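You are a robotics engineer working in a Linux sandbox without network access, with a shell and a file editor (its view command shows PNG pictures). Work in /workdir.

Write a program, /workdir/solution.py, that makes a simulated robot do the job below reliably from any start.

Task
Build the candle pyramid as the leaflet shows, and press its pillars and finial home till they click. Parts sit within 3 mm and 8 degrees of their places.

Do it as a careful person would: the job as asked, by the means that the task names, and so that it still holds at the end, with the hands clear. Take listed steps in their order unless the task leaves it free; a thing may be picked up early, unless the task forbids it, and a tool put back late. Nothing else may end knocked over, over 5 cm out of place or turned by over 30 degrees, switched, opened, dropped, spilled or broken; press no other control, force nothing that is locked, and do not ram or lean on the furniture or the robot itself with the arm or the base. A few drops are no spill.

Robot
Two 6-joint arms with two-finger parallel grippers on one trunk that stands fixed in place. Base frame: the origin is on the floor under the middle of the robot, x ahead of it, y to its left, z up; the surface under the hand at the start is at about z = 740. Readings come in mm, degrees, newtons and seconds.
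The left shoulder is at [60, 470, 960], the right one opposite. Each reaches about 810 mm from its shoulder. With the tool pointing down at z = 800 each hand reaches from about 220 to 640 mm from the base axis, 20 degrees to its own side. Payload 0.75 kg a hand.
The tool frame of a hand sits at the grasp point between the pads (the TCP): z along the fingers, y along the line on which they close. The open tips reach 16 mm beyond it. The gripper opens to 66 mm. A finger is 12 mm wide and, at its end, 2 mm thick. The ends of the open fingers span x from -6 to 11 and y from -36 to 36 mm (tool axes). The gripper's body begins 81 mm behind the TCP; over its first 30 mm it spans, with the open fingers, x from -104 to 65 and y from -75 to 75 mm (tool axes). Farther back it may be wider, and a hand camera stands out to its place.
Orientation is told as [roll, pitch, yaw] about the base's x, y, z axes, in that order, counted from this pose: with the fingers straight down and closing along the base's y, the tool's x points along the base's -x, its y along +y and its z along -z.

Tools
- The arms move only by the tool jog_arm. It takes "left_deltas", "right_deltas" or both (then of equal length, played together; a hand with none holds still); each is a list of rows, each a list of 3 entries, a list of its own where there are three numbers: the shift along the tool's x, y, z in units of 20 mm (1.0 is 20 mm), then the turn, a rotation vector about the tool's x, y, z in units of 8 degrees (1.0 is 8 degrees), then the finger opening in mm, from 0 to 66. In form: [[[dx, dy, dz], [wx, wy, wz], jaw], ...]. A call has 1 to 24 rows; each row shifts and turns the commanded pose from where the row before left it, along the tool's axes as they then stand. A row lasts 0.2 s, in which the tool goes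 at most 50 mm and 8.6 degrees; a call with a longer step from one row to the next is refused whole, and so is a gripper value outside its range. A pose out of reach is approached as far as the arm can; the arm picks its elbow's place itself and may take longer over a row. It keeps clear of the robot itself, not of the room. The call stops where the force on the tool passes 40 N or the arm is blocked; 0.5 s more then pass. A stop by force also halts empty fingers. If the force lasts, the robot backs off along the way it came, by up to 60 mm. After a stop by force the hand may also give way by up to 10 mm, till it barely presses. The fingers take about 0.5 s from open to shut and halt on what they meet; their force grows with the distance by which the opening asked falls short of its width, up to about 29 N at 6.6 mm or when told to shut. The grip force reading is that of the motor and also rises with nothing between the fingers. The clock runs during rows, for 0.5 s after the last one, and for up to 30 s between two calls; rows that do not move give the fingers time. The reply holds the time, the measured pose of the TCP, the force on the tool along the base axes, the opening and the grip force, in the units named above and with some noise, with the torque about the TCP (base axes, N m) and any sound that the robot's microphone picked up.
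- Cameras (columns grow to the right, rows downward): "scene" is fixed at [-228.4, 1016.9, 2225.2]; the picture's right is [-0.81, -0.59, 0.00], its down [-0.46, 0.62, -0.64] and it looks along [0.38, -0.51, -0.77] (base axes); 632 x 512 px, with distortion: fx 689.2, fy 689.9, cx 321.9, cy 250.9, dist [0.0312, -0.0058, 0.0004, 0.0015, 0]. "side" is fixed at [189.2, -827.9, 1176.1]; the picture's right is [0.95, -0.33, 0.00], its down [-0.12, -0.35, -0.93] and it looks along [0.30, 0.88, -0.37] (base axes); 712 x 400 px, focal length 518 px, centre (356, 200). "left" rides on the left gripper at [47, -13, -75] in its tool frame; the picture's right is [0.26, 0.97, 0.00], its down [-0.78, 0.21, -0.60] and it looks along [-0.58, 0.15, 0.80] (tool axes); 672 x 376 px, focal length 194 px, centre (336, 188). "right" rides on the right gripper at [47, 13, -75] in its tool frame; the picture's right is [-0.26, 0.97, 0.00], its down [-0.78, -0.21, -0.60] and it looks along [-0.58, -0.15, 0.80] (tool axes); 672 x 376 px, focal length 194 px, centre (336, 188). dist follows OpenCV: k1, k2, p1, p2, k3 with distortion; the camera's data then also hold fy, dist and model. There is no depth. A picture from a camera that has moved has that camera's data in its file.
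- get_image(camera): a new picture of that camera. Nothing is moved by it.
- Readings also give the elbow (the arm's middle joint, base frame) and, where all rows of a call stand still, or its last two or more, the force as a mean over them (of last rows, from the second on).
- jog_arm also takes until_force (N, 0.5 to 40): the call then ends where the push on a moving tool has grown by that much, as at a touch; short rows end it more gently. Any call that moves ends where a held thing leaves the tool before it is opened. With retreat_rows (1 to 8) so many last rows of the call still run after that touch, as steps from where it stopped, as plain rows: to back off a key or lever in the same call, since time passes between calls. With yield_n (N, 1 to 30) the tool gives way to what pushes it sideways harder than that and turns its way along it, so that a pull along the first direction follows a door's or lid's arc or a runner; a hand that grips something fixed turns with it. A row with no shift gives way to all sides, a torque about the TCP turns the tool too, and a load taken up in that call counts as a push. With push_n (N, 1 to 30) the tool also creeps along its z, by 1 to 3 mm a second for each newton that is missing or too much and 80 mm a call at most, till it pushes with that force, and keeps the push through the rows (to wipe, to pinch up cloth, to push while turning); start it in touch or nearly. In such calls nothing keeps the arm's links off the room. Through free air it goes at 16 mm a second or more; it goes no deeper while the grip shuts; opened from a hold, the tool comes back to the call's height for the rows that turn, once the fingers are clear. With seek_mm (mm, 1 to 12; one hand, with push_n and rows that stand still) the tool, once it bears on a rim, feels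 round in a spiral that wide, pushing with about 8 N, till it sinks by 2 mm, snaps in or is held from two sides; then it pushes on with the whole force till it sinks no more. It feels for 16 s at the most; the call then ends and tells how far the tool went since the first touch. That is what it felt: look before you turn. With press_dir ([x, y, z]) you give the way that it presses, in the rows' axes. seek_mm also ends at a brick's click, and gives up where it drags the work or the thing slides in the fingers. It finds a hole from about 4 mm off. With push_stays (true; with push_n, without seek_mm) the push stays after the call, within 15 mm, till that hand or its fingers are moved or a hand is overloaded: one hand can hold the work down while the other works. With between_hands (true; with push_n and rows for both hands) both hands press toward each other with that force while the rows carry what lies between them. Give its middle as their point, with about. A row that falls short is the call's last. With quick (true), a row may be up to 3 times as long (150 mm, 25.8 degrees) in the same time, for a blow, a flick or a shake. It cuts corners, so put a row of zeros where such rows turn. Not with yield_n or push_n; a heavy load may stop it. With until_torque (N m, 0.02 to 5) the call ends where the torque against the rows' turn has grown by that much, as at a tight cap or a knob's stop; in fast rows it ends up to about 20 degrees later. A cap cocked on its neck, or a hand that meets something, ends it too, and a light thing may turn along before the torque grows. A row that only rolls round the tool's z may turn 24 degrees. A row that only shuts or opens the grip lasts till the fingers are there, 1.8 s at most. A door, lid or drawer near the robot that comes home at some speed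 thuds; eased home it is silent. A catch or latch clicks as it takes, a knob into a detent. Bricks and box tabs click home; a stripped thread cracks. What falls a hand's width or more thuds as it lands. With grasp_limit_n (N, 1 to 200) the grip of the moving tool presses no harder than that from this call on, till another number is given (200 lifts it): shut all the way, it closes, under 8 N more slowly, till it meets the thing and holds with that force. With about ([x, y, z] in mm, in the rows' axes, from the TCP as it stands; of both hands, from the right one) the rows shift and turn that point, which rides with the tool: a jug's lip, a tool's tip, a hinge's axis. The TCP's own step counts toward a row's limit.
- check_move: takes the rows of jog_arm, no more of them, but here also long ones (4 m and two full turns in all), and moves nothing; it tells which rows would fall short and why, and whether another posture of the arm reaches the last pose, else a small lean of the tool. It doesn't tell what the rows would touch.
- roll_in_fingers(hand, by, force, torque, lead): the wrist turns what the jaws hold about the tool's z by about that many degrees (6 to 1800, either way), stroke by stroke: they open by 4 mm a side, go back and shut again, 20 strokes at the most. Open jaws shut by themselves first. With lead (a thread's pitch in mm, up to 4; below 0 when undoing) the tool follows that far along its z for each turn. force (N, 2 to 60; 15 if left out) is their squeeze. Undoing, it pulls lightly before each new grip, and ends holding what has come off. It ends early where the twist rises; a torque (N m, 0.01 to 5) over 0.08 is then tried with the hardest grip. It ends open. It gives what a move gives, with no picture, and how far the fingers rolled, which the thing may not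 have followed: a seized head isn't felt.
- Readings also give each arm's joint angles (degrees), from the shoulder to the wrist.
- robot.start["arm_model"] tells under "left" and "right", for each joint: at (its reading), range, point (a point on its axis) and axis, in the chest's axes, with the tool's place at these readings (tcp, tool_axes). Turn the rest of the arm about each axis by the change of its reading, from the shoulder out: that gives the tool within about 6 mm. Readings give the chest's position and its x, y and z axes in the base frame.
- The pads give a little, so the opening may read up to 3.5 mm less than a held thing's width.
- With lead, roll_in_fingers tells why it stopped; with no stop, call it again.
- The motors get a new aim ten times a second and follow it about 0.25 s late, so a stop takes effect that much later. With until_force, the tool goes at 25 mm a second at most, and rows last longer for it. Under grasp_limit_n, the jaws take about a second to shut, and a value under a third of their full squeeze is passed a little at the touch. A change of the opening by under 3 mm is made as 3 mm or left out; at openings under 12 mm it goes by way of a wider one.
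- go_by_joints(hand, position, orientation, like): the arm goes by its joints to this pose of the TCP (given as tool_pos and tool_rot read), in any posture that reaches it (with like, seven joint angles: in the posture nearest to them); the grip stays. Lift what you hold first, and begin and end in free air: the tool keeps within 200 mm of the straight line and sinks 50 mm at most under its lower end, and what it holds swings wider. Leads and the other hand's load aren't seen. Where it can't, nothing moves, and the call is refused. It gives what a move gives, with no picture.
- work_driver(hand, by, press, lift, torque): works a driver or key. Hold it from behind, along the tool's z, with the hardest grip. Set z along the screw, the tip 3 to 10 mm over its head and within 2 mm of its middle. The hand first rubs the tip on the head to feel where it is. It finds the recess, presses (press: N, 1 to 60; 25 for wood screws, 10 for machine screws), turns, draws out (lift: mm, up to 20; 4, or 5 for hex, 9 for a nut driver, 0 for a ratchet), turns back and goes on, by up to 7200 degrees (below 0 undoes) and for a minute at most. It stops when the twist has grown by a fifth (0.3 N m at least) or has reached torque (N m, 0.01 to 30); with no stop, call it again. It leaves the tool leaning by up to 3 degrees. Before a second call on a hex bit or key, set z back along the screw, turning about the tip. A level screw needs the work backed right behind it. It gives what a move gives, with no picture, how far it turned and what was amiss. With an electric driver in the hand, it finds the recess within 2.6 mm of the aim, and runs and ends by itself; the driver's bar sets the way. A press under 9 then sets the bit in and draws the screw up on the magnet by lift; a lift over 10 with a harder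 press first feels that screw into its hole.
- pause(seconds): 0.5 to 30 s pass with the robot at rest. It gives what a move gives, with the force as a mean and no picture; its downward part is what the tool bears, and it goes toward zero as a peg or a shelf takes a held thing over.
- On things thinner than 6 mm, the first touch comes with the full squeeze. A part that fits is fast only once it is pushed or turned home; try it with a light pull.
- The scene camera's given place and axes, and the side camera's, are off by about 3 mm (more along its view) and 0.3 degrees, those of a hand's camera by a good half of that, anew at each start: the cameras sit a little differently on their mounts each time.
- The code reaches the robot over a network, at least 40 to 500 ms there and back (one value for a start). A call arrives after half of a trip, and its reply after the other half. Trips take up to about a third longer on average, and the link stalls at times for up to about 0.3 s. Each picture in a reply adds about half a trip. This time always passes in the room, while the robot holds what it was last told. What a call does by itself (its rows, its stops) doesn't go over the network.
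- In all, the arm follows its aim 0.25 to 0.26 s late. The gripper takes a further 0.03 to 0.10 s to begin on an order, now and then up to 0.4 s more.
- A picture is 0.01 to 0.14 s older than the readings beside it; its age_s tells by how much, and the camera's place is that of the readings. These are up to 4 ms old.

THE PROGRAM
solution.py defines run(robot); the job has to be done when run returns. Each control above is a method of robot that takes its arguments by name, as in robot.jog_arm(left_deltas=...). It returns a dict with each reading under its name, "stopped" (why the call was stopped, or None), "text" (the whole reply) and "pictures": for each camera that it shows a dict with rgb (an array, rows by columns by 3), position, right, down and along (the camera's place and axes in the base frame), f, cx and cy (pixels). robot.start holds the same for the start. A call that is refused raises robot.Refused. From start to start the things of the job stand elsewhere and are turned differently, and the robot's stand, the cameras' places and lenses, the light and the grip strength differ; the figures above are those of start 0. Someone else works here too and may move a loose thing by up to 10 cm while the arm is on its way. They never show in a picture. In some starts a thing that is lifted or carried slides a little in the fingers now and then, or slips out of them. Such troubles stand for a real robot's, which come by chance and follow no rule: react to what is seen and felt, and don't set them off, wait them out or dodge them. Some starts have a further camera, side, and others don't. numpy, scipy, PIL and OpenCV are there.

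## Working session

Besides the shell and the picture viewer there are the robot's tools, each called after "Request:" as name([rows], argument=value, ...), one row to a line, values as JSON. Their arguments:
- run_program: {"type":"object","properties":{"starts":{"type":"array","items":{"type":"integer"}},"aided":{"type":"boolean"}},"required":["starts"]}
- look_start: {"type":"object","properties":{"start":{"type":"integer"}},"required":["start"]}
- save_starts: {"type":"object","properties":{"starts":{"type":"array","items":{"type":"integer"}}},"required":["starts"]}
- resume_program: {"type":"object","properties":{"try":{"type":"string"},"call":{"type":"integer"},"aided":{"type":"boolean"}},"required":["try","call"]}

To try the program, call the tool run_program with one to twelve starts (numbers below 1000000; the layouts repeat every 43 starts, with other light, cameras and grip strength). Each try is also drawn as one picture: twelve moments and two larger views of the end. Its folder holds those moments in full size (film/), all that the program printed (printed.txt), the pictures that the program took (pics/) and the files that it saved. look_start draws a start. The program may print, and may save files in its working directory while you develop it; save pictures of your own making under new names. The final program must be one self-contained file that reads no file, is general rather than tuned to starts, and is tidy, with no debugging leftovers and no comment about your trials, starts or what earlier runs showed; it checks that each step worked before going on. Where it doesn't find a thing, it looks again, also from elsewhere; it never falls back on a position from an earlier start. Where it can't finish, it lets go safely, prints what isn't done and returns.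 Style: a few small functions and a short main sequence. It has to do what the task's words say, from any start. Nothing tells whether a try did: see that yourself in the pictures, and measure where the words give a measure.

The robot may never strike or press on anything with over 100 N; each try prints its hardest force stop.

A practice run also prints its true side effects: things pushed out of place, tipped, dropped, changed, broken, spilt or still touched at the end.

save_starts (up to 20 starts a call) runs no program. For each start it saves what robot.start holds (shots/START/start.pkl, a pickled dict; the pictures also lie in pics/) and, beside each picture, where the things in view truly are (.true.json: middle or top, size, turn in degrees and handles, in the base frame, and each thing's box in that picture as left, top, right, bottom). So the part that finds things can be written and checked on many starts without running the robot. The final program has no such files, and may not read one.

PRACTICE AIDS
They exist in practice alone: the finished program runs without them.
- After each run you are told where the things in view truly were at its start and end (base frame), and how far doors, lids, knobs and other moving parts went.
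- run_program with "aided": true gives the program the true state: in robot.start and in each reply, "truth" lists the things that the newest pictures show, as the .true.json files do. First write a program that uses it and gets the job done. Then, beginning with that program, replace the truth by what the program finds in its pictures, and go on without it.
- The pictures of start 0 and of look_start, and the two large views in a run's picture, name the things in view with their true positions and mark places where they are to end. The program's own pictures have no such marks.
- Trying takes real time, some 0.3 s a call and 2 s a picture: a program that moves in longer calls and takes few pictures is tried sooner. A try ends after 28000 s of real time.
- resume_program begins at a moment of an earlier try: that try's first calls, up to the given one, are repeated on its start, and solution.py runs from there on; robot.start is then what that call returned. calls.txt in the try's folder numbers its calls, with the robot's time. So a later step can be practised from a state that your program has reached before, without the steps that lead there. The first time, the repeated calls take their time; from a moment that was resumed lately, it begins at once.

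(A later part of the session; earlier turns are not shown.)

```bash
cd /workdir; cat src/p6_fit.py
```

```text
# ---------------------------------------------------------------- fitting the model to pictures

def shape_errors(body, points, eye, camera):
    """The covariance of the error in a body's step that comes from its shape being a little unlike the model's.

    Distance and tilt toward the camera suffer most, and further looks at a held part would only repeat that error.
    """
    ray, radius = points.mean(0) - eye, body.shape.radius
    distance, along = np.linalg.norm(ray), np.outer(unit(ray), unit(ray))
    error, doubt = 0.08 + 0.0006 * distance + 0.001 * radius, 0.7 if body.parent is camera.parent else 0.2
    C = np.zeros((6, 6))
    C[:3, :3] = error ** 2 * np.eye(3) + (doubt * distance / radius) ** 2 * along
    C[3:, 3:] = np.degrees(1 / radius) ** 2 * (error ** 2 * np.eye(3) + (3 * doubt) ** 2 * (np.eye(3) - along))
    M = lever(body.middle - points.mean(0))
    return M @ C @ M.T


def normal_equations(J, miss, trust, sigma, errors):
    """Information on a body's step from its edges, capped by what its shape's errors allow."""
    weight = trust / np.maximum(sigma, 0.9) ** 2
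    H, g = (J.T * weight) @ J, (J.T * weight) @ miss
    cap = np.linalg.inv(np.eye(6) + H @ errors)
    return cap @ H, cap @ g


def usable_edges(view, bodies, wanted):
    """The wanted bodies' edges; of the fingers only the ends, whose shape is known well."""
    edges = Edges(view, bodies, [bodies.index(body) for body in wanted])
    for body in wanted:
        if body.kind.endswith("finger"):
            edges.keep((edges.body != bodies.index(body)) | (apply(inverse(body.T), edges.points)[:, 2] > -22))
    return edges


def refine(belief, view, camera, bodies, wanted):
    """Correct all estimated poses till the wanted bodies' edges match the view."""
    total, H = np.zeros(len(belief.P)), 0 * belief.P
    for shrink in (1.0, 0.45, 0.2, 0.09, 0.04):
        view.T = camera.T
        edges = usable_edges(view, bodies, wanted)
        sigma, groups = np.zeros(len(edges.uv)), []
        for i in np.unique(edges.body):
            body, rows = bodies[i], edges.body == i
            G = belief.sensitivity(body, body.middle) - belief.sensitivity(camera, body.middle)
            J = edges.jacobian(view, body.middle)[rows]
            sigma[rows] = np.clip(1.3 * shrink * np.sqrt((J @ (G @ belief.P @ G.T) * J).sum(1).mean()), 0.8, 16)
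            groups.append((rows, G, J, shape_errors(body, edges.points[rows], view.T[:3, 3], camera)))
        if not groups:
            return
        offset, strength = edges.evidence(view, np.maximum(sigma / 3, 1))
        step = np.zeros(len(total))
        for narrow in (1.0, 0.8, 0.65, 0.5):
            H, g = 0 * belief.P, 0 * total
            for rows, G, J, errors in groups:
                width = np.maximum(narrow * sigma[rows], 0.7)
                miss, trust = soft_match(offset[rows], strength[rows], J @ (G @ step), width)
                A, b = normal_equations(J, miss, trust, width, errors)
                H, g = H + G.T @ A @ G, g + G.T @ b
            step += np.linalg.solve(np.eye(len(g)) + belief.P @ H, belief.P @ g - total - step)
        belief.correct(step)
        total += step
        if sigma.max() < 1.2 and shrink < 1:
            break
    P = np.linalg.solve(np.eye(len(H)) + belief.P @ H, belief.P)
    belief.P, view.T = (P + P.T) / 2, camera.T


def matches(view, bodies, wanted, sigma=0.8):
    """For each wanted body: how many edge points should be visible, and the share that the view bears out."""
    edges = usable_edges(view, bodies, wanted)
    if not len(edges.uv):
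        return {body: (0, 0.0) for body in wanted}
    trust = soft_match(*edges.evidence(view), np.zeros(len(edges.uv)), sigma)[1]
    rows = {body: edges.body == bodies.index(body) for body in wanted}
    return {body: (own.sum(), trust[own].sum() / max(own.sum(), 1)) for body, own in rows.items()}


def fit_alone(body, views, others, sigmas=(3.0, 1.6, 0.9)):
    """Fit one body to several views whose poses are taken as true; returns the share of edges borne out."""
    prior = np.diag(1 / np.array([3, 3, 1.5, 5, 5, 7]) ** 2)
    for sigma in sigmas:
        edges = [(Edges(view, [body] + others + view.hand, [0]), view) for view in views]
        parts = [(*e.evidence(view), e.jacobian(view, body.middle)) for e, view in edges if len(e.uv)]
        if not parts:
            return 0.0
        offset, strength, J = (np.concatenate(column) for column in zip(*parts))
        step = np.zeros(6)
        for width in np.geomspace(sigma, max(sigma / 2, 0.7), 5):
            miss, trust = soft_match(offset, strength, J @ step, width)
            step += np.linalg.solve((J.T * trust) @ J + prior, (J.T * trust) @ miss - prior @ step)
        body.local = nudged(body.local @ shift(*body.shape.middle), step) @ shift(*-body.shape.middle)
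    return trust.sum() / (len(trust) + 10)


# ---------------------------------------------------------------- searching the table

SUPPORTS = {"left board": 8.0, "right board": 8.0, "base": DISC}
CELL, LEVEL = 4.0, 7.0
SEARCH_AREA = (200, 740, -660, 640)
RESTS = {
    "base": [UP], "left board": [UP], "right board": [UP], "leaflet": [UP],
    "turntable": [UP, (0.38, 0, 0.92)], "hub": [UP, (0.25, 0, 0.97)], "yoke": [UP],
    "fir": [UP, (1, 0, -0.14)], "toadstool": [UP, (1, 0, 0.21)], "snowman": [UP, (1, 0, -0.1)],
    "finial": [UP, (1, 0, 0)], "candle": [UP, (1, 0, 0)], "pillar": [(1, 0, 0)], "spindle": [(1, 0, 0.09)],
    "vane": [(0.16, 0.99, 0), (0, 0.83, -0.55), (0.16, -0.99, 0.02), (0, -0.9, 0.4), (-0.12, -0.68, 0.72)],
}
PERIODS = {"base": 180, "turntable": 120, "hub": 60}
TWINS = {"vane": shift(0, 0, 19) @ turn("x", 180), "finial": shift(0, 0, 44) @ turn("x", 180),
         "candle": shift(0, 0, 67) @ turn("x", 180), "pillar": shift(0, 0, 127) @ turn("x", 180)}
GOOD_FIT = 0.45
SQUARED = ("left board", "right board", "leaflet")


def floor_heights(bodies, xy):
    """The height of the table, a board or the base's disc at these places."""
    heights = np.full(len(xy), TABLE_Z)
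    for body in bodies:
        if body.kind in SUPPORTS:
            T, (normals, offsets) = body.T, body.shape.planes[0]
            over = ((xy - T[:2, 3]) @ T[:2, :2] @ normals[2:, :2].T < offsets[2:]).all(1)
            heights[over] = TABLE_Z + SUPPORTS[body.kind]
    return heights


def resting_poses(kind, step=10):
    """The poses in which a thing may rest on the plane z = 0, with its middle over the origin."""
    shape, poses = SHAPES[kind], []
    for up in RESTS[kind]:
        T = pose(np.zeros(3), Rotation.align_vectors([UP], [up])[0].as_matrix())
        T = shift(*-apply(T, shape.middle)[:2], -apply(T, shape.vertices)[:, 2].min()) @ T
        upright = np.array_equal(up, UP)
        yaws = range(-15, 16, 3) if kind in SQUARED else [0] if upright and kind != "yoke" else range(0, 360, step)
        poses += [turn("z", yaw) @ T for yaw in yaws]
    return poses


class Sweep:
    """For a grid of points over the table: how clearly the views show each colour there, unexplained."""

    def __init__(self, views, bodies, area=SEARCH_AREA, levels=9):
        self.xy = np.moveaxis(np.mgrid[area[0]:area[1]:CELL, area[2]:area[3]:CELL], 0, -1)
        self.size = self.xy.shape[:2]
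        self.allowed = np.ones(self.size, bool)
        self.floor = floor_heights(bodies, self.xy.reshape(-1, 2))
        ground = np.c_[self.xy.reshape(-1, 2), self.floor].astype(np.float32)
        self.news, weights = np.zeros((levels, len(ground), BLACK + 1), np.float32), np.full((levels, len(ground)), 0.3)
        for view in views:
            fit, painted = COLOUR_FIT[view.code.ravel()], view.paint(bodies).reshape(-1, 1)
            expected = np.maximum(np.take_along_axis(fit, painted, 1), (painted == WOOD) * fit[:, BLADE:BLADE + 1])
            news, free = fit - expected, (view.paint(view.hand).ravel() == TABLE) & (painted[:, 0] <= WOOD)
            news[:, TABLE] = expected[:, 0]
            for level in range(levels):
                points = apply(inverse(view.T), ground + UP * LEVEL * (level + 0.5))
                uv = view.pixels(points)
                seen = np.flatnonzero(view.inside(uv) & (points[:, 2] > 20))
                pixel = np.round(uv[seen]).astype(int) @ [1, view.size[0]]
                weight = free[pixel] * np.minimum(300 ** 2 / (points[seen] ** 2).sum(1), 1.5)
                self.news[level, seen] += news[pixel] * weight[:, None].astype(np.float32)
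                weights[level, seen] += weight
        self.news /= weights[..., None]

    def erase(self, body):
        """Take the evidence around a body as explained."""
        cells = np.round((apply(body.T, body.shape.skin(CELL)[0])[:, :2] - self.xy[0, 0]) / CELL).astype(int)
        taken = np.zeros(self.size, np.uint8)
        taken[tuple(np.clip(cells, 0, np.array(self.size) - 1).T)] = 1
        self.news[:, cv2.dilate(taken, np.ones((3, 3))).ravel() > 0, TABLE + 1:] = 0

    def locate(self, kind, views, others):
        """The thing of this kind that the views bear out, or None. Each round tries the next likeliest spots."""
        shape, tried = SHAPES[kind], []
        for count in (4, 8, 6, 6, 6, 6, 6):
            guesses = [T for T in self.guesses(kind, count) if not any(alike(kind, T, other) for other in tried)]
            tried += guesses
            body, score = best_fit(kind, guesses, views, others)
            if score > 0.3 and kind in TWINS:
                body, score = better_twin(body, score, views, others)
            if score > (0.3 if kind in SUPPORTS else GOOD_FIT):
                self.erase(body)
                return body
            for T in tried if count > 4 else ():
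                self.allowed &= np.linalg.norm(self.xy - apply(T, shape.middle)[:2], axis=-1) > 12 + shape.radius / 4
        return None

    def table_outline(self):
        """The convex outline of the area in which the views show the table and the known bodies."""
        known = cv2.blur(self.news[0, :, TABLE].reshape(self.size), (5, 5)) > 0.55
        _, labels, stats, _ = cv2.connectedComponentsWithStats(known.astype(np.uint8))
        return cv2.convexHull(self.xy[labels == 1 + stats[1:, cv2.CC_STAT_AREA].argmax()].astype(np.float32))[:, 0]

    def guesses(self, kind, count):
        """The best few resting poses of a thing, with its middle over an allowed cell."""
        shape = SHAPES[kind]
        points, colours = shape.skin(shape.radius / 9)
        used, colours = np.unique(colours, return_inverse=True)
        news = self.news[..., used].reshape(len(self.news), *self.size, -1)
        width = int(min(np.median(np.ptp(shape.vertices, axis=0)), 60) / CELL) | 1
        around = np.array([cv2.blur(np.maximum(level, 0), (2 * width + 1,) * 2) for level in news])
        news = news - 0.6 * around.reshape(news.shape)
        news[:, [0, -1]] = news[:, :, [0, -1]] = 0
        news = news.reshape(len(news), -1, len(used))
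        window = (int(shape.radius / CELL) | 1,) * 2
        main = cv2.blur(news[..., np.bincount(colours).argmax()].max(0).reshape(self.size), window) * self.allowed
        cells = np.argsort((0.6 * cv2.dilate(main, np.ones(window)) - main - 10 * self.allowed).ravel())[:1500]
        found = []
        for T in resting_poses(kind):
            at = apply(T, points)
            pick = np.flatnonzero(at[:, 2] < LEVEL * len(news))
            pick = pick[::len(pick) // 90 + 1]
            spots = np.stack(np.divmod(cells, self.size[1]), -1)[:, None] + np.round(at[pick, :2] / CELL).astype(int)
            index = np.clip(spots, 0, np.array(self.size) - 1) @ [self.size[1], 1]
            score = news[(at[pick, 2] / LEVEL).astype(int), index, colours[pick]].mean(1)
            found += [(score[k], cells[k], T) for k in np.argsort(-score)[:count * 4]]
        best = []
        for _, cell, T in sorted(found, key=lambda guess: -guess[0])[:300]:
            T = shift(*self.xy.reshape(-1, 2)[cell], self.floor[cell]) @ T
            if len(best) < count and not any(alike(kind, T, other) for other in best):
                best.append(T)
        return best


def depth_inside(outline, xy):
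    """How far points lie inside a convex outline."""
    inward = unit(np.roll(outline, -1, 0) - outline)[:, ::-1] * [-1, 1]
    return (xy @ inward.T - (inward * outline).sum(1)).min(-1)


def alike(kind, A, B):
    """Whether two poses of a thing are so close that a fit would bring them together."""
    shape = SHAPES[kind]
    apart = np.linalg.norm(apply(A, shape.middle) - apply(B, shape.middle))
    axes = (0, 2) if kind == "vane" else (2,)
    return apart < 8 + shape.radius / 4 and all(angle_between(A[:3, k], B[:3, k]) < 28 for k in axes)


def best_views(views, point, count):
    """The views that show a point best."""
    def worth(view):
        around = view.project(point + 12 * np.vstack([np.eye(3), -np.eye(3)]))
        free = view.inside(around, 4) & (view.cast(around, view.hand)[1] < 0)
        return free.mean() / np.linalg.norm(point - view.T[:3, 3]) * (apply(inverse(view.T), point)[2] > 0)
    ranked = sorted(((worth(view), k) for k, view in enumerate(views)), reverse=True)
    return [views[k] for value, k in ranked[:count] if value > 0.3 * ranked[0][0]]


def colour_share(body, views, others, rival=None):
    """The share of a body's visible surface (outside a rival) that has its colour, which no other body accounts for."""
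    points = apply(body.T, body.shape.skin(body.shape.radius / (25 if rival else 10))[0])
    if rival:
        points = points[rival.shape.gaps(apply(inverse(rival.T), points)) > 2.5]
    total, count = 0.0, 5
    for view in views:
        uv = view.project(points)
        uv = uv[view.inside(uv)]
        _, owner, colour, _ = view.cast(uv, [body] + others + view.hand)
        uv, colour = uv[owner == 0], colour[owner == 0]
        total += (view.agreement(uv, colour) - 0.7 * view.agreement(uv, view.cast(uv, others)[2])).sum()
        count += len(uv)
    return total / count


def best_yaw(body, views):
    """The turn about its own axis at which a body's cups, sockets or slots show best."""
    points, colours = body.shape.skin(2.5)
    detail = colours != np.bincount(colours).argmax()

    def shown(yaw):
        at = apply(body.T @ turn("z", yaw), points[detail])
        return sum(view.agreement(view.project(at), colours[detail]).sum() for view in views)
    return max(range(-PERIODS[body.kind] // 2, PERIODS[body.kind] // 2, 3), key=shown)


def best_fit(kind, guesses, views, others):
    """Fit each guessed pose to the views; returns the best body and its score."""
    best = (None, -1.0)
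    for T in guesses:
        body = Body(kind, T)
        chosen = best_views(views, body.middle, 4)
        score = fit_alone(body, chosen, others)
        if kind in PERIODS:
            body.local = body.local @ turn("z", best_yaw(body, chosen))
            score = fit_alone(body, chosen, others)
        score = math.sqrt(score * max(colour_share(body, chosen, others), 0))
        if kind not in SQUARED and apply(body.T, body.shape.vertices)[:, 2].min() < TABLE_Z - 8:
            score = 0.0
        best = max(best, (body, score), key=lambda fit: fit[1])
    return best


def better_twin(body, score, views, others, margin=0.0):
    """A fitted body and its score, or the same the other way round where the views favour that."""
    twin, twin_score = best_fit(body.kind, [body.T @ TWINS[body.kind]], views, others)
    chosen = best_views(views, body.middle, 4)
    gain = twin_score - score + colour_share(twin, chosen, others, body) - colour_share(body, chosen, others, twin)
    log("  twin", body.kind, round(score, 2), round(twin_score, 2), round(gain, 2))  #dev
    return (twin, twin_score) if gain > margin else (body, score)
```

```bash
cd /workdir; cat src/p7_plan.py
```

```text
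# ---------------------------------------------------------------- planning grasps and paths

PLATFORM_EDGE, PLATFORM_TOP = 180.0, 840.0
FULL_TURN = range(0, 360, 15)
CLEAR_ENOUGH, BRUSH = 12.0, 1.5


@functools.cache
def hand_shape(opening):
    return Shape(SOLIDS["palm"] + copies(SOLIDS["finger"], [shift(0, opening / 2)])
                 + copies(SOLIDS["other finger"], [shift(0, -opening / 2)]))


def coarse_skin(shape):
    return shape.skin(2.5 + 2.5 * (shape.radius // 100))[0]


class Obstacles:
    """The table, the robot's platform and the surfaces of some bodies. What things lie on may be brushed."""

    def __init__(self, bodies):
        skins = [apply(body.T, coarse_skin(body.shape)) - UP * BRUSH * (body.kind in SUPPORTS) for body in bodies]
        self.points = np.vstack([np.zeros((0, 3)), *skins]).T.astype(np.float32, order="C")
        self.supports = [Body(body.kind, body.T) for body in bodies if body.kind in SUPPORTS]

    def distance(self, shape, T):
        """How far a shape at this pose is from the bodies, up to a limit."""
        local = (T[:3, :3].T.astype(np.float32) @ self.points).T - (T[:3, 3] @ T[:3, :3]).astype(np.float32)
        return shape.gaps(local, 22).min(initial=22)

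    def clearance(self, shape, T):
        """How far a shape at this pose is from everything, up to a limit."""
        corners = apply(T, shape.vertices)
        floor = (corners[:, 2] - floor_heights(self.supports, corners[:, :2])).min() + BRUSH
        platform = np.maximum(corners[:, 0] - PLATFORM_EDGE, corners[:, 2] - PLATFORM_TOP).min()
        return min(self.distance(shape, T), floor, platform - 10)


def strain(q):
    """The cost of postures: it grows toward the ends of the joints' ranges and is infinite beyond them."""
    room = np.minimum(q - JOINT_LOW, JOINT_HIGH - q)
    upper, fore = np.radians(q[..., 1]), np.radians(q[..., 1] + q[..., 2])
    reach = UPPER_ARM[0] * np.cos(upper) + UPPER_ARM[2] * np.sin(upper) + FOREARM * np.sin(fore)
    cost = (np.maximum(1 - room / [10, 13, 30, 40, 22, 40], 0) ** 2).sum(-1) * 2 + np.maximum(220 - reach, 0) / 20
    cost += (q[..., 3] / 150) ** 2 + (q[..., 5] / 200) ** 2
    return np.where((room > 0).all(-1) & (reach > 150), cost, np.inf)


def tightness(clearance):
    """The cost of passing things this closely."""
    return np.inf if clearance < 0.8 else 6 / clearance - 0.5 if clearance < CLEAR_ENOUGH else 0.0


def cheapest(costs, extra, tries):
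    """A low cost and its index. The slow extra cost is worked out for the likeliest options only."""
    best = (np.inf, None)
    for tried, k in enumerate(np.argsort(costs)):
        if not costs[k] < best[0] - 0.2 or (tried >= tries and best[1] is not None):
            break
        best = min(best, (costs[k] + extra(k), k), key=lambda option: option[0])
    return best


class Grip:
    """A way to take a part, with the tool's pose in the part's frame as it closes in (T) and once it holds.

    The two differ where the fingers come in rolled against a flat part and turn it as they shut.
    A rough grip is only good for laying a part elsewhere.
    """

    def __init__(self, place, lean, width, cost=0.0, depth=7.0, roll=0, rough=False, spare=14):
        self.pads = shift(3.5, 0, depth)
        self.T, self.held = (place @ turn("x", angle) @ turn("y", 180 - lean) @ inverse(self.pads) for angle in (roll, 0))
        self.width, self.cost, self.rough = width, cost, rough
        self.play, self.square = 3 if rough else 1 + abs(roll) / 14, not roll
        self.opening = min(round(width + spare), 66)

    def but(self, **changes):
        grip = copy.copy(self)
        vars(grip).update(changes)
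        return grip


def round_grips(*holds):
    """Grips from all leans at (height, width, cost) on a round part; the camera should see its foot."""
    return [Grip(shift(0, 0, z), lean, width, cost + abs(lean - 28) / 40, depth)
            for z, width, cost in holds for depth in (7, 12) for lean in range(-64, 69, 4)]


def side_grips(*holds):
    """Rough grips at (height, width) on a round part that lies on its side."""
    return [Grip(shift(0, 0, z), sign * lean, width, abs(lean - 90) / 40, 13, rough=True)
            for z, width in holds for sign in (1, -1) for lean in range(42, 139, 12)]


ROOT_GRIPS = [Grip(shift(x, 0, 11) @ turn("z", flip), lean, 5, cost + abs(lean - 26) / 25 + x / 20, 8, spare=10)
              for x in (7, 11) for flip, cost, leans in ((180, 0, range(14, 39, 4)), (0, 1.5, range(-6, 43, 6))) for lean in leans]
ROLLED_GRIPS = [Grip(shift(x, 0, 12) @ turn("z", flip), lean, 5, abs(lean - 24) / 40 + 0.5 + abs(roll) / 30, 10, roll,
                     rough=flip == 0 or lean < 12)
                for x in (8, 13) for flip in (0, 180) for lean in range(-36, 37, 12) for roll in (-26, -18, -9, 9, 18, 26)]
EDGE_GRIPS = [Grip(shift(x, y, z) @ turn("x", roll + side) @ turn("z", flip), lean, width,
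                   abs(lean) / 60 + abs(roll) / 20 + abs(y) / 2 + width / 40, 14, rough=True)
              for x, z, width in ((16, 9.2, 18.3), (0, 2.3, 32)) for side, sign in ((90, -1), (-90, 1)) for y in (0, 1.5 * sign)
              for flip in (0, 180) for lean in range(-54, 55, 9) for roll in (-26, -13, 0, 13, 26)]
TAB_GRIPS = [Grip(shift(0.9, y * side, -8.5) @ turn("x", -90 * side) @ turn("z", flip), lean, 9.6, 1 + abs(lean) / 60 + y / 2, 14,
                  rough=True, spare=10)
             for side in (1, -1) for y in (0, 1.5) for flip in (90, -90) for lean in range(-81, 82, 9)]
END_GRIPS = [Grip(shift(10.6, 0.8, 12.9) @ turn("z", 90 * sign), sign * lean, 28.8, 2 + abs(lean - 39) / 20, 15.6, rough=True, spare=10)
             for sign in (1, -1) for lean in range(27, 52, 6)]
GRIPS = {
    "base": [Grip(shift(0, 0, 26) @ turn("z", yaw), lean, 21.4, abs(lean - 20) / 40, 11)
             for yaw in range(0, 180, 12) for lean in range(10, 46, 5)],
    "turntable": round_grips((35, 15.2, 0)),
    "fir": round_grips((34, 18.2, 0), (21, 22, 0.5)),
    "toadstool": round_grips((34, 24, 0.3), (22, 16, 0)),
    "snowman": round_grips((20, 22, 0.2), (36, 16.5, 0.2)),
    "candle": round_grips((52, 13.8, 0), (40, 13.8, 0.3)),
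    "pillar": round_grips((103, 15.2, 0)),
    "spindle": round_grips((130, 7.4, 0.3), (114, 14.4, 0)),
    "yoke": [Grip(shift(x, 0, 5.5), lean, 16, abs(lean - 20) / 40, 10) for x in (-22, 22) for lean in range(-44, 45, 4)],
    "hub": round_grips((11, 54.2, 0)),
    "vane": ROOT_GRIPS + [grip for grip in ROLLED_GRIPS if not grip.rough],
    "finial": round_grips((32.5, 14.8, 0), (19, 10.2, 0.3)),
}
ROUGH_GRIPS = {
    "fir": side_grips((14, 11), (34, 18.2)), "toadstool": side_grips((18, 16), (34, 24)),
    "snowman": side_grips((20, 22), (36, 16.5)), "candle": side_grips((20, 13.8), (45, 13.8)),
    "pillar": side_grips((45, 15), (75, 12)), "spindle": side_grips((80, 5.2), (114, 14.4)),
    "vane": EDGE_GRIPS + TAB_GRIPS + END_GRIPS + [grip for grip in ROLLED_GRIPS if grip.rough],
    "finial": side_grips((5, 14.6), (19, 10.2), (32.5, 14.8)),
}
PRESS_GRIPS = {
    "pillar": [Grip(shift(0, 0, 117.5 + abs(lean) / 12), lean, 7.8, abs(lean - 15) / 20, 15.5) for lean in range(-40, 41, 5)],
    "finial": [Grip(shift(0, 0, 41), lean, 7, abs(lean) / 10, 15.5) for lean in range(-20, 21, 5)],
}
TURNS = {"vane": [0], "yoke": [0, 180], "base": [0, 180]}
SYMMETRY = {kind: np.array([turn("z", yaw) for yaw in TURNS.get(kind, FULL_TURN)]) for kind in GRIPS}
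ENTRY = {"base": 0, "turntable": 13, "fir": 9, "toadstool": 9, "snowman": 9, "candle": 14, "pillar": 13, "yoke": 11.5,
         "spindle": 102, "hub": 16, "vane": 14, "finial": 9}
BACK_OFF, LIFT, HOVER = 35.0, 34.0, 20.0


def exits(T, lift=LIFT):
    """Where the tool stands before it closes in on a pose, and after it has lifted a part from there."""
    return T @ shift(0, 0, -BACK_OFF), shift(0, 0, lift) @ T


class Visits:
    """The cost for an arm of holding a part by a grip, for several poses of the part."""

    def __init__(self, arm, grip, part, poses, lift):
        self.grip, self.part, self.poses = grip, part, poses
        tools = poses @ grip.T
        self.strains = strain(arm.joints_for(np.array([tools, *exits(tools, lift)]))).max(0)

    def tightness(self, k, obstacles):
        """The cost of reaching the part in between other things, and of lifting it out."""
        T = self.poses[k] @ self.grip.T
        before, above = exits(T)
        opened, shut = hand_shape(self.grip.opening), hand_shape(round(self.grip.width))
        least = opened.gaps(apply(inverse(self.grip.T), coarse_skin(self.part.shape))).min() + 4
        for shape, stop in ((opened, T), (opened, T @ shift(0, 0, -BACK_OFF / 2)), (opened, before), (shut, above)):
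            if least > 0.8:
                least = min(least, obstacles.clearance(shape, stop))
        return tightness(least)

    def best(self, obstacles):
        """The lowest cost, and the part's pose for it."""
        cost, k = cheapest(self.strains, lambda k: self.tightness(k, obstacles), 6)
        return cost, None if k is None else self.poses[k]


def equal_poses(part, poses):
    """All poses in which a part would look the same as in these."""
    if part.kind not in TURNS:
        poses = [T @ turn("z", bearing(T[2])) for T in poses]
    return np.concatenate([T @ SYMMETRY[part.kind] for T in poses])


Plan = collections.namedtuple("Plan", "cost arm grip", defaults=(np.inf, None, None))


def plan_transfer(arms, part, seats, obstacles, grips=None):
    """The best arm and grip for taking a part to one of some seats. A part in a stand must be gripped squarely."""
    starts, ends, lift = equal_poses(part, [part.T]), equal_poses(part, seats), ENTRY[part.kind] + HOVER
    options = [(arm, grip, Visits(arm, grip, part, starts, LIFT), Visits(arm, grip.but(T=grip.held), part, ends, lift))
               for arm, grip in itertools.product(arms, grips or GRIPS[part.kind]) if grip.square or not part.parent]
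    least = [grip.cost + picks.strains.min() + places.strains.min() for _, grip, picks, places in options]
    taken = {}

    def extra(k):
        _, grip, picks, places = options[k]
        cost, taken[k] = picks.best(obstacles)
        return grip.cost + cost + places.best(obstacles)[0] - least[k] if np.isfinite(cost) else cost
    cost, k = cheapest(least, extra, 24)
    if k is None:
        return Plan()
    arm, grip = options[k][:2]
    spin = inverse(part.T) @ taken[k]
    return Plan(cost, arm, grip.but(T=spin @ grip.T, held=spin @ grip.held))


def raised(arm, q, height):
    """Joints for the tool's pose at q raised by this much, drawn toward the shoulder where it has to be."""
    T = shift(0, 0, height) @ arm.pose_at(q)
    inward = unit((arm.stand.T[:3, 3] - T[:3, 3]) * [1, 1, 0])
    options = [arm.joints_for(shift(*inward * way) @ T) for way in (0, 20, 40, 70, 100, -30)]
    return next((joints for joints in options if np.isfinite(strain(joints))), None)


def hand_clearance(arm, T, obstacles):
    """How far a hand and its load would be from things, with the tool at this pose."""
    gap = obstacles.clearance(hand_shape(round(arm.width if arm.held else arm.opening)), T)
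    return min(gap, obstacles.clearance(arm.held.shape, T @ arm.held.local)) if arm.held else gap


class Way:
    """The way of a hand and its load to a goal. It should keep 20 mm clear of things, less near its ends."""

    def __init__(self, arm, goal, obstacles):
        self.arm, self.goal, self.obstacles = arm, goal, obstacles
        self.ends = [(T[:3, 3], hand_clearance(arm, T, obstacles) - 2) for T in map(arm.pose_at, (arm.q, goal))]

    def slack(self, points):
        """By how much a joint path is clearer of things than it should be."""
        poses, slack = [self.arm.pose_at(q) for q in paced(points, 70, 4)], np.inf
        for k in sorted(range(len(poses)), key=lambda k: k % 4):
            needed = min(20, *(gap + 0.2 * np.linalg.norm(poses[k][:3, 3] - end) for end, gap in self.ends))
            slack = min(slack, hand_clearance(self.arm, poses[k], self.obstacles) - needed)
            if slack < -6:
                break
        return slack

    def over_the_top(self):
        """Paths that rise, cross and come down again, the lowest first."""
        heights = (0, 30, 70, 120, 180, 250)
        starts, goals = ([raised(self.arm, q, height) if height else q for height in heights] for q in (self.arm.q, self.goal))
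        for i, j in sorted(itertools.product(range(len(heights)), repeat=2), key=sum):
            if starts[i] is not None and goals[j] is not None:
                yield [starts[i]][:i] + [goals[j]][:j] + [self.goal]

    def detour(self, slack):
        """A path that is found by branching out at random from both ends, or None."""
        random, trees = np.random.default_rng(0), ([[self.arm.q]], [[self.goal]])
        for k in range(500):
            branch = trees[k % 2][random.integers(len(trees[k % 2]))]
            q = branch[-1] + random.normal(0, (10, 10, 14, 8, 12, 10)) * random.uniform(0.2, 1.2)
            near = min(np.linalg.norm(self.arm.pose_at(q)[:3, 3] - end) for end, _ in self.ends) < 200
            if near and np.isfinite(strain(q)) and self.slack([branch[-1], q]) >= slack:
                trees[k % 2].append(branch + [q])
                for other in sorted(trees[1 - k % 2], key=lambda other: np.linalg.norm(other[-1] - q) + 30 * len(other))[:2]:
                    if self.slack([q, other[-1]]) >= slack:
                        return self.shortened(other + [q] + branch[::-1] if k % 2 else branch + [q] + other[::-1], slack)
        return None

    def shortened(self, points, slack):
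        """The waypoints after the first that can't be left out."""
        k = next((k for k in range(len(points) - 1, 1, -1) if self.slack([points[0], points[k]]) >= slack), 1)
        return [points[k]] + (self.shortened(points[k:], slack) if k < len(points) - 1 else [])

    def path(self):
        """Joint waypoints to the goal, or None."""
        best = (-5.0, None)
        for path in self.over_the_top():
            best = max(best, (self.slack([self.arm.q, *path]), path), key=lambda option: option[0])
            if best[0] >= 0:
                return path
        return self.detour(0) or best[1] or self.detour(-5)
```

```bash
cd /workdir; cat src/p8_shop.py
```

```text
# ---------------------------------------------------------------- the workshop

LOOSE_KINDS = ["base", "turntable", "hub"] + ["vane"] * 6 + ["fir", "toadstool", "snowman", "finial"]
ON_STANDS = {
    "right board": [("candle", shift(*at)) for at in CANDLE_STANDS] + [("pillar", shift(*at)) for at in PILLAR_STANDS]
    + [("spindle", shift(*SPINDLE_STAND))],
    "left board": [("yoke", shift(0, 0, 8))],
}
SURVEY = [(370, 155, 945, -15, -10), (330, 165, 945, -30, 0), (500, 240, 945, -100, -35),
          (550, 430, 950, -105, -20), (385, 570, 945, -90, 25), (315, 550, 945, -65, 50)]
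PARKED = (300, 500, 990, -20, 10)
LEAFLET_FOOT = 5.0
FLAT = (10, 10, 0.05, 0.02, 0.02, 3)
ROUGHLY = (2.5, 2.5, 1, 3, 3, 3)
NUDGE = (5, 5, 2, 8, 8, 8)
SEEN, BORNE_OUT, WELL_BORNE_OUT = 18, 0.27, 0.42


def own_side(arm, x, y, z, heading, tilt):
    """The tool pose that is given for the left arm, mirrored for the right one."""
    sign = 1 if arm.side == "left" else -1
    return tool_pose(x, sign * y, z, sign * heading, tilt)


def laid_flat(T):
    return shift(*T[:2, 3], TABLE_Z) @ turn("z", bearing(T[:3, 0]))


def pooled(scores, bodies):
    """How many edge points of these bodies a view should show, and the share that it bears out."""
    counts, shares = np.array([scores.get(body, (0, 0.0)) for body in bodies]).T
    return counts.sum(), counts @ shares / max(counts.sum(), 1)


@contextlib.contextmanager
def turned_by(body, angle):
    before = body.local
    body.local = before @ turn("z", angle)
    try:
        yield
    finally:
        body.local = before


class Workshop:
    """The two arms, and what is known of the things on the table."""

    def __init__(self, robot):
        self.belief = Belief()
        self.arms = [Arm(robot, side, self.belief) for side in ("right", "left")]
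        self.things, self.missing, self.outline = [], [], None

    @property
    def bodies(self):
        """The things whose places are known."""
        return [body for body in self.things if not any(link in self.missing for link in body.lineage())]

    def all(self, kind):
        return [body for body in self.things if body.kind == kind]

    def one(self, kind):
        return self.all(kind)[0]

    def other(self, arm):
        return self.arms[1 - self.arms.index(arm)]

    def around(self, arm):
        """All that an arm's camera may see."""
        return self.bodies + arm.fingers + self.other(arm).fingers + [self.other(arm).palm]

    def obstacles(self, *without):
        """All known things but these, and what sits on them."""
        return Obstacles([body for body in self.bodies if not any(link in without for link in body.lineage())])

    def in_the_way(self, arm):
        """All that a hand and its load have to keep clear of."""
        return Obstacles([body for body in self.around(arm) if body.parent is not arm.tool])

    def settle(self, body, parent, T, sigma, frame=None):
        """Take a thing to be at this pose, on this parent."""
        self.belief.attach(body, parent, T, sigma, frame)
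        if body in self.missing:
            self.missing.remove(body)
        if body not in self.things:
            self.things.append(body)
        return body

    def lose(self, body):
        body.local, body.parent, body.seat, body.clicked = body.T, None, None, False
        if body not in self.missing:
            self.missing.append(body)

    def travel(self, arm, T, opening=None):
        """Move a hand to a pose round the known things, after the other one has got out of the way."""
        other = self.other(arm)
        if abs(other.tool.T[1, 3]) < 420:
            self.go(other, own_side(other, *PARKED))
        if opening is not None:
            arm.opening = opening
        self.go(arm, T)

    def go(self, arm, T):
        goal = arm.joints_for(T)
        path = Way(arm, goal, self.in_the_way(arm)).path()
        if path is None:
            raise Trouble("no free way")
        arm.follow(path)

    def fit(self, view, wanted):
        """Correct the belief by a view of these bodies; returns how well it shows each of them."""
        bodies = self.around(view.arm)
        refine(self.belief, view, view.arm.camera, bodies, wanted)
        return matches(view, bodies, wanted)

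    def look(self, arm):
        """Take a picture and correct the belief by the things that are where they were thought to be."""
        view = arm.view(arm.picture(), arm.q)
        wanted = [body for body in self.bodies if body.kind != "leaflet"
                  and np.linalg.norm(body.middle - view.T[:3, 3]) < 300 + body.shape.radius] + arm.fingers
        saved = self.belief.save()
        view.scores = self.fit(view, wanted)
        doubted = [body for body, (count, share) in view.scores.items() if count >= SEEN and share < BORNE_OUT]
        if doubted:
            self.belief.restore(saved)
            self.fit(view, [body for body in wanted if body not in doubted])
            view.scores = matches(view, self.around(arm), wanted)
        dev_look(self, arm, view, doubted)  #dev
        return view

    def family(self, body):
        """A body and all that it carries."""
        return [other for other in self.bodies if body in other.lineage()] or [body]

    def confirm(self, view, body, sigma, frame=None):
        """Whether a view doesn't speak against a body, if need be after letting it have moved within these spreads."""
        count, share = pooled(view.scores, self.family(body))
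        if count < SEEN or share > WELL_BORNE_OUT:
            return True
        return self.try_moved(view, body, np.eye(4), sigma, frame) or share > BORNE_OUT

    def try_moved(self, view, body, change, sigma, frame=None):
        """Take a body to have moved by about this change, if the view then fits clearly better."""
        family = self.family(body)
        saved, before = self.belief.save(), pooled(view.scores, family)[1]
        body.local = body.local @ change
        self.belief.loosen(body, sigma, frame)
        scores = self.fit(view, family)
        count, share = pooled(scores, family)
        log("moved?", body.kind, count, round(before, 2), "->", round(share, 2), "YES" * int(share > max(before + 0.04, 0.31) + 4 / (count + 1)), step_between(saved[1][self.belief.nodes.index(body)]["local"], body.local))  #dev
        if share > max(before + 0.04, 0.31) + 4 / (count + 1):
            view.scores.update(scores)
            return True
        self.belief.restore(saved)
        view.T = view.arm.camera.T
        return False

    def follow_spin(self, view, body):
        """Find out whether a round body has spun; by whole steps of its pattern only if what it carries is missed."""
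        family, period = self.family(body), PERIODS[body.kind]

        def scores(yaw):
            with turned_by(body, yaw):
                return matches(view, self.around(view.arm), family, 2.0).values()

        def shown(yaw):
            return sum(count * (share - 0.3) for count, share in scores(yaw))
        count, share = pooled(view.scores, family)
        if count >= SEEN and share < 0.55:
            yaw = max(range(-period // 2, period // 2, 5), key=shown)
            if len(family) > 1 and any(count > 3 * SEEN and share < 0.25 for count, share in scores(yaw)):
                yaw = max(range(yaw, yaw + 360, period), key=shown)
            if yaw:
                self.try_moved(view, body, turn("z", yaw), (0.3, 0.3, 0.1, 0.5, 0.5, 3))

    def track(self, view, body):
        """Whether a view bears out a body, after allowing for it and what carries it to have shifted or turned."""
        root = body.lineage()[-1]
        steady = root.kind not in SUPPORTS or self.confirm(view, root, np.multiply(FLAT, 0.7))
        for link in body.lineage():
            if link.kind in ("turntable", "hub") or self.family(link) == self.all("base"):
                self.follow_spin(view, link)
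        if body.kind in SUPPORTS or pooled(view.scores, self.family(body))[0] < SEEN:
            return steady
        return self.confirm(view, body, np.multiply(NUDGE, 0.5 if body.parent else 1), shift(*body.middle))

    def turn_round(self, view, body):
        """Whether a view shows a loose thing to lie the other way round; if so, it is taken to lie that way."""
        if body.parent or body.kind not in TWINS:
            return False
        others, views = [other for other in self.bodies if other is not body], self.placed([view])
        same, score = best_fit(body.kind, [body.T], views, others)
        found, score = better_twin(same, score, views, others, 0.25)
        if found is same or score < GOOD_FIT:
            return False
        self.settle(body, None, found.T, ROUGHLY, shift(*found.middle))
        return True

    def look_at(self, point, distance, arms=None):
        """Views of a point from several sides, each as soon as it is taken."""
        for arm in arms or [min(self.arms, key=lambda arm: np.linalg.norm(arm.stand.T[:3, 3] - point))]:
            for swing, tilt in ((-45, 5), (0, -15), (45, 5)):
                T = tool_pose(0, 0, 0, bearing(point - arm.stand.T[:3, 3]) + swing, tilt)
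                stops = [shift(*point - T[:3, :3] @ [-0.7 * way, 0, 0.7 * way] + UP * rise) @ T
                         for way, rise in ((distance, 0), (distance, 50), (1.5 * distance, 0), (distance, 110))]
                obstacles = self.obstacles(arm.held)
                stop = next((T for T in stops if strain(arm.joints_for(T)) < 3 and hand_clearance(arm, T, obstacles) > 20), None)
                if stop is not None:
                    with contextlib.suppress(Trouble):
                        self.travel(arm, stop, None if arm.held else 66)
                        yield self.look(arm)

    def look_across(self, arm, point):
        """The other hand's view of a point near a hand, from across that hand's line of sight; None if there is none."""
        other, obstacles = self.other(arm), self.in_the_way(self.other(arm))
        sight, stops, costs = bearing(point - arm.camera.T[:3, 3]), [], []
        for heading, slope, distance, swing, tilt in itertools.product(
                range(0, 360, 15), (25, 35, 45), (170, 210, 260), (-40, -20, 0, 20, 40), (0, 20)):
            eye = point - distance * tool_pose(0, 0, 0, heading, 90 - slope)[:3, 2]
            stops.append(tool_pose(*eye, heading + swing, tilt) @ shift(*-other.camera.local[:3, 3]))
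            costs.append(distance / 60 + abs(swing) / 40 + 5 * math.cos(math.radians(heading - sight)) ** 2)

        def hindrance(k):
            line = np.linspace(point, apply(stops[k], other.camera.local[:3, 3]), 60)[7:]
            free = all(body.shape.gaps(apply(inverse(body.T), line), 3).min() > 2
                       for body in self.around(other) if body not in [arm.held] + other.fingers)
            return 0.0 if free and hand_clearance(other, stops[k] @ shift(-15, 0, 15), obstacles) > 20 \
                and hand_clearance(other, stops[k], obstacles) > 20 else np.inf
        cost, k = cheapest(costs + strain(other.joints_for(np.array(stops))), hindrance, 1)
        log("  across", round(cost, 1), k is not None and (round(bearing(point - apply(stops[k], other.camera.local[:3, 3])) - sight), stops[k][:3, 3].round()))  #dev
        if cost > 9:
            return None
        if np.linalg.norm(other.tool.T[:3, 3] - stops[k][:3, 3]) > 10:
            self.go(other, stops[k])
        return self.look(other)

    def look_again(self, body):
        """Look from several sides where a thing last was; if it is gone, search the table round there."""
        x, y = np.clip(body.middle[:2], (280, -520), (620, 520))
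        root, views = body.lineage()[-1], []
        for view in self.look_at(np.array([x, y, TABLE_Z if body in self.missing else body.middle[2]]), 200):
            views.append(view)
            if view.scores.get(body, (0,))[0] >= SEEN and self.track(view, body):
                return
        if views:
            self.lose(body if any(pooled(view.scores, self.family(root))[1] > 0.2 for view in views) else root)
            self.search(views, (x - 200, x + 200, y - 200, y + 200))

    def find_missing(self):
        """Search all over the table for the missing things; returns whether none is left missing."""
        for distance in (200, 140):
            if self.missing:
                spots = [(x, y, TABLE_Z) for y in (-400, -150, 150, 400) for x in (350, 560)]
                self.search([view for spot in spots for view in self.look_at(np.array(spot), distance)])
        return not self.missing

    def survey(self, offset):
        """Look over the table with both hands, calibrate the arms and find the things."""
        self.things = [Body(kind, np.eye(4)) for kind in LOOSE_KINDS]
        self.missing = list(self.things)
        right, left = self.arms
        left.follow([left.joints_for(own_side(left, 330, 260, 1000, -30, 0))])
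        views = []
        for arm in self.arms:
            shots = []
            for stop in SURVEY:
                arm.follow([arm.joints_for(own_side(arm, *np.add(stop, offset)))])
                shots.append((arm.picture(), arm.q))
            arm.gain = table_gain([picture for picture, _ in shots])
            views += [arm.view(*shot) for shot in shots]
        for arm in self.arms:
            self.find_board(arm, [view for view in views if view.arm is arm])
        self.outline = Sweep(self.placed(views), self.bodies, (100, 900, -900, 900), 1).table_outline()
        self.search([view for view in views if view.arm is left], (200, 800, -300, 340), ["base"])
        for view in views[::-1]:
            own = self.one(view.arm.side + " board")
            self.refit(view, [body for body in self.bodies if own not in body.lineage()])
        self.find_leaflet(self.placed(views))
        self.find_standing_vanes(views)
        self.search(views)

    def refit(self, view, wanted):
        """Correct the belief by an earlier view."""
        now = view.arm.q
        view.arm.assume(view.q)
        scores = self.fit(view, wanted)
        view.arm.assume(now)
        return scores

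    @staticmethod
    def placed(views):
        return [view.arm.place(view) for view in views]

    def find_board(self, arm, views):
        """Find the board on an arm's side, and calibrate the arm on it."""
        kind = arm.side + " board"
        area = (200, 780, 0, 640) if arm.side == "left" else (200, 780, -660, 0)
        board = Body(kind, np.eye(4))
        for body in [board] + [Body(part, at, board) for part, at in ON_STANDS[kind]]:
            self.settle(body, body.parent, body.T, (0.4, 0.4, 0.1, 0.7, 0.7, 0.5))
        saved = self.belief.save()
        for T in Sweep(views, [], area, 3).guesses(kind, 4):
            self.belief.restore(saved)
            self.settle(board, None, T, np.multiply(FLAT, (2, 2, 1, 1, 1, 1.7)))
            scores = [pooled(self.refit(view, self.family(board) + arm.fingers), self.family(board)) for view in views]
            log(kind, [round(share, 2) for _, share in scores])  #dev
            if np.median([share for _, share in scores]) > 0.33:
                return
        self.belief.restore(saved)
        raise Trouble(f"the {kind} isn't in sight")

    def find_leaflet(self, views):
        guess = Sweep(views, self.bodies, (520, 920, -350, 400)).guesses("leaflet", 1)[0]
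        guesses = [shift(x, 0, LEAFLET_FOOT) @ laid_flat(guess) @ turn("z", share * bearing(guess[:3, 0]))
                   for x in (0, -15, -30) for share in (0, -1)]
        self.things.append(best_fit("leaflet", guesses, views, self.bodies)[0])

    def find_standing_vanes(self, views):
        board = self.one("left board")
        for vane, stand in zip(self.all("vane"), VANE_STANDS):
            found, score = best_fit("vane", [board.T @ stand], views, self.bodies)
            log("stand", round(score, 2), step_between(np.eye(4), inverse(board.T @ stand) @ found.T))  #dev
            if score > GOOD_FIT and np.abs(step_between(board.T @ stand, found.T)).max() < 8:
                self.settle(vane, board, board.T @ stand, (1, 0.5, 1.2, 2, 2, 2))

    def on_table(self, xy, margin):
        """Whether places lie on the table, in front of the leaflet."""
        free = depth_inside(self.outline, xy) > margin
        for leaflet in self.all("leaflet"):
            x, y = np.moveaxis((xy - leaflet.T[:2, 3]) @ leaflet.T[:2, :2], -1, 0)
            free &= (x < -margin) | (np.abs(y) > 215 + margin)
        return free

    def search(self, views, area=SEARCH_AREA, kinds=None):
        """Look for the missing things in these views."""
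        sweep = Sweep(self.placed(views), self.bodies, area)
        for body in [body for body in self.missing if kinds is None or body.kind in kinds]:
            sweep.allowed = self.on_table(sweep.xy, 80 if body.kind == "base" else 0)
            found = sweep.locate(body.kind, views, self.bodies)
            log("found", body.kind, found and found.middle.round(), found and found.T[2, :3].round(2))  #dev
            if found and body.kind in SUPPORTS:
                flipped = found.T[:3, 0] @ body.T[:3, 0] < 0
                self.settle(body, None, laid_flat(found.T) @ turn("z", 180 * flipped), FLAT)
            elif found:
                self.settle(body, None, found.T, ROUGHLY, shift(*found.middle))
```

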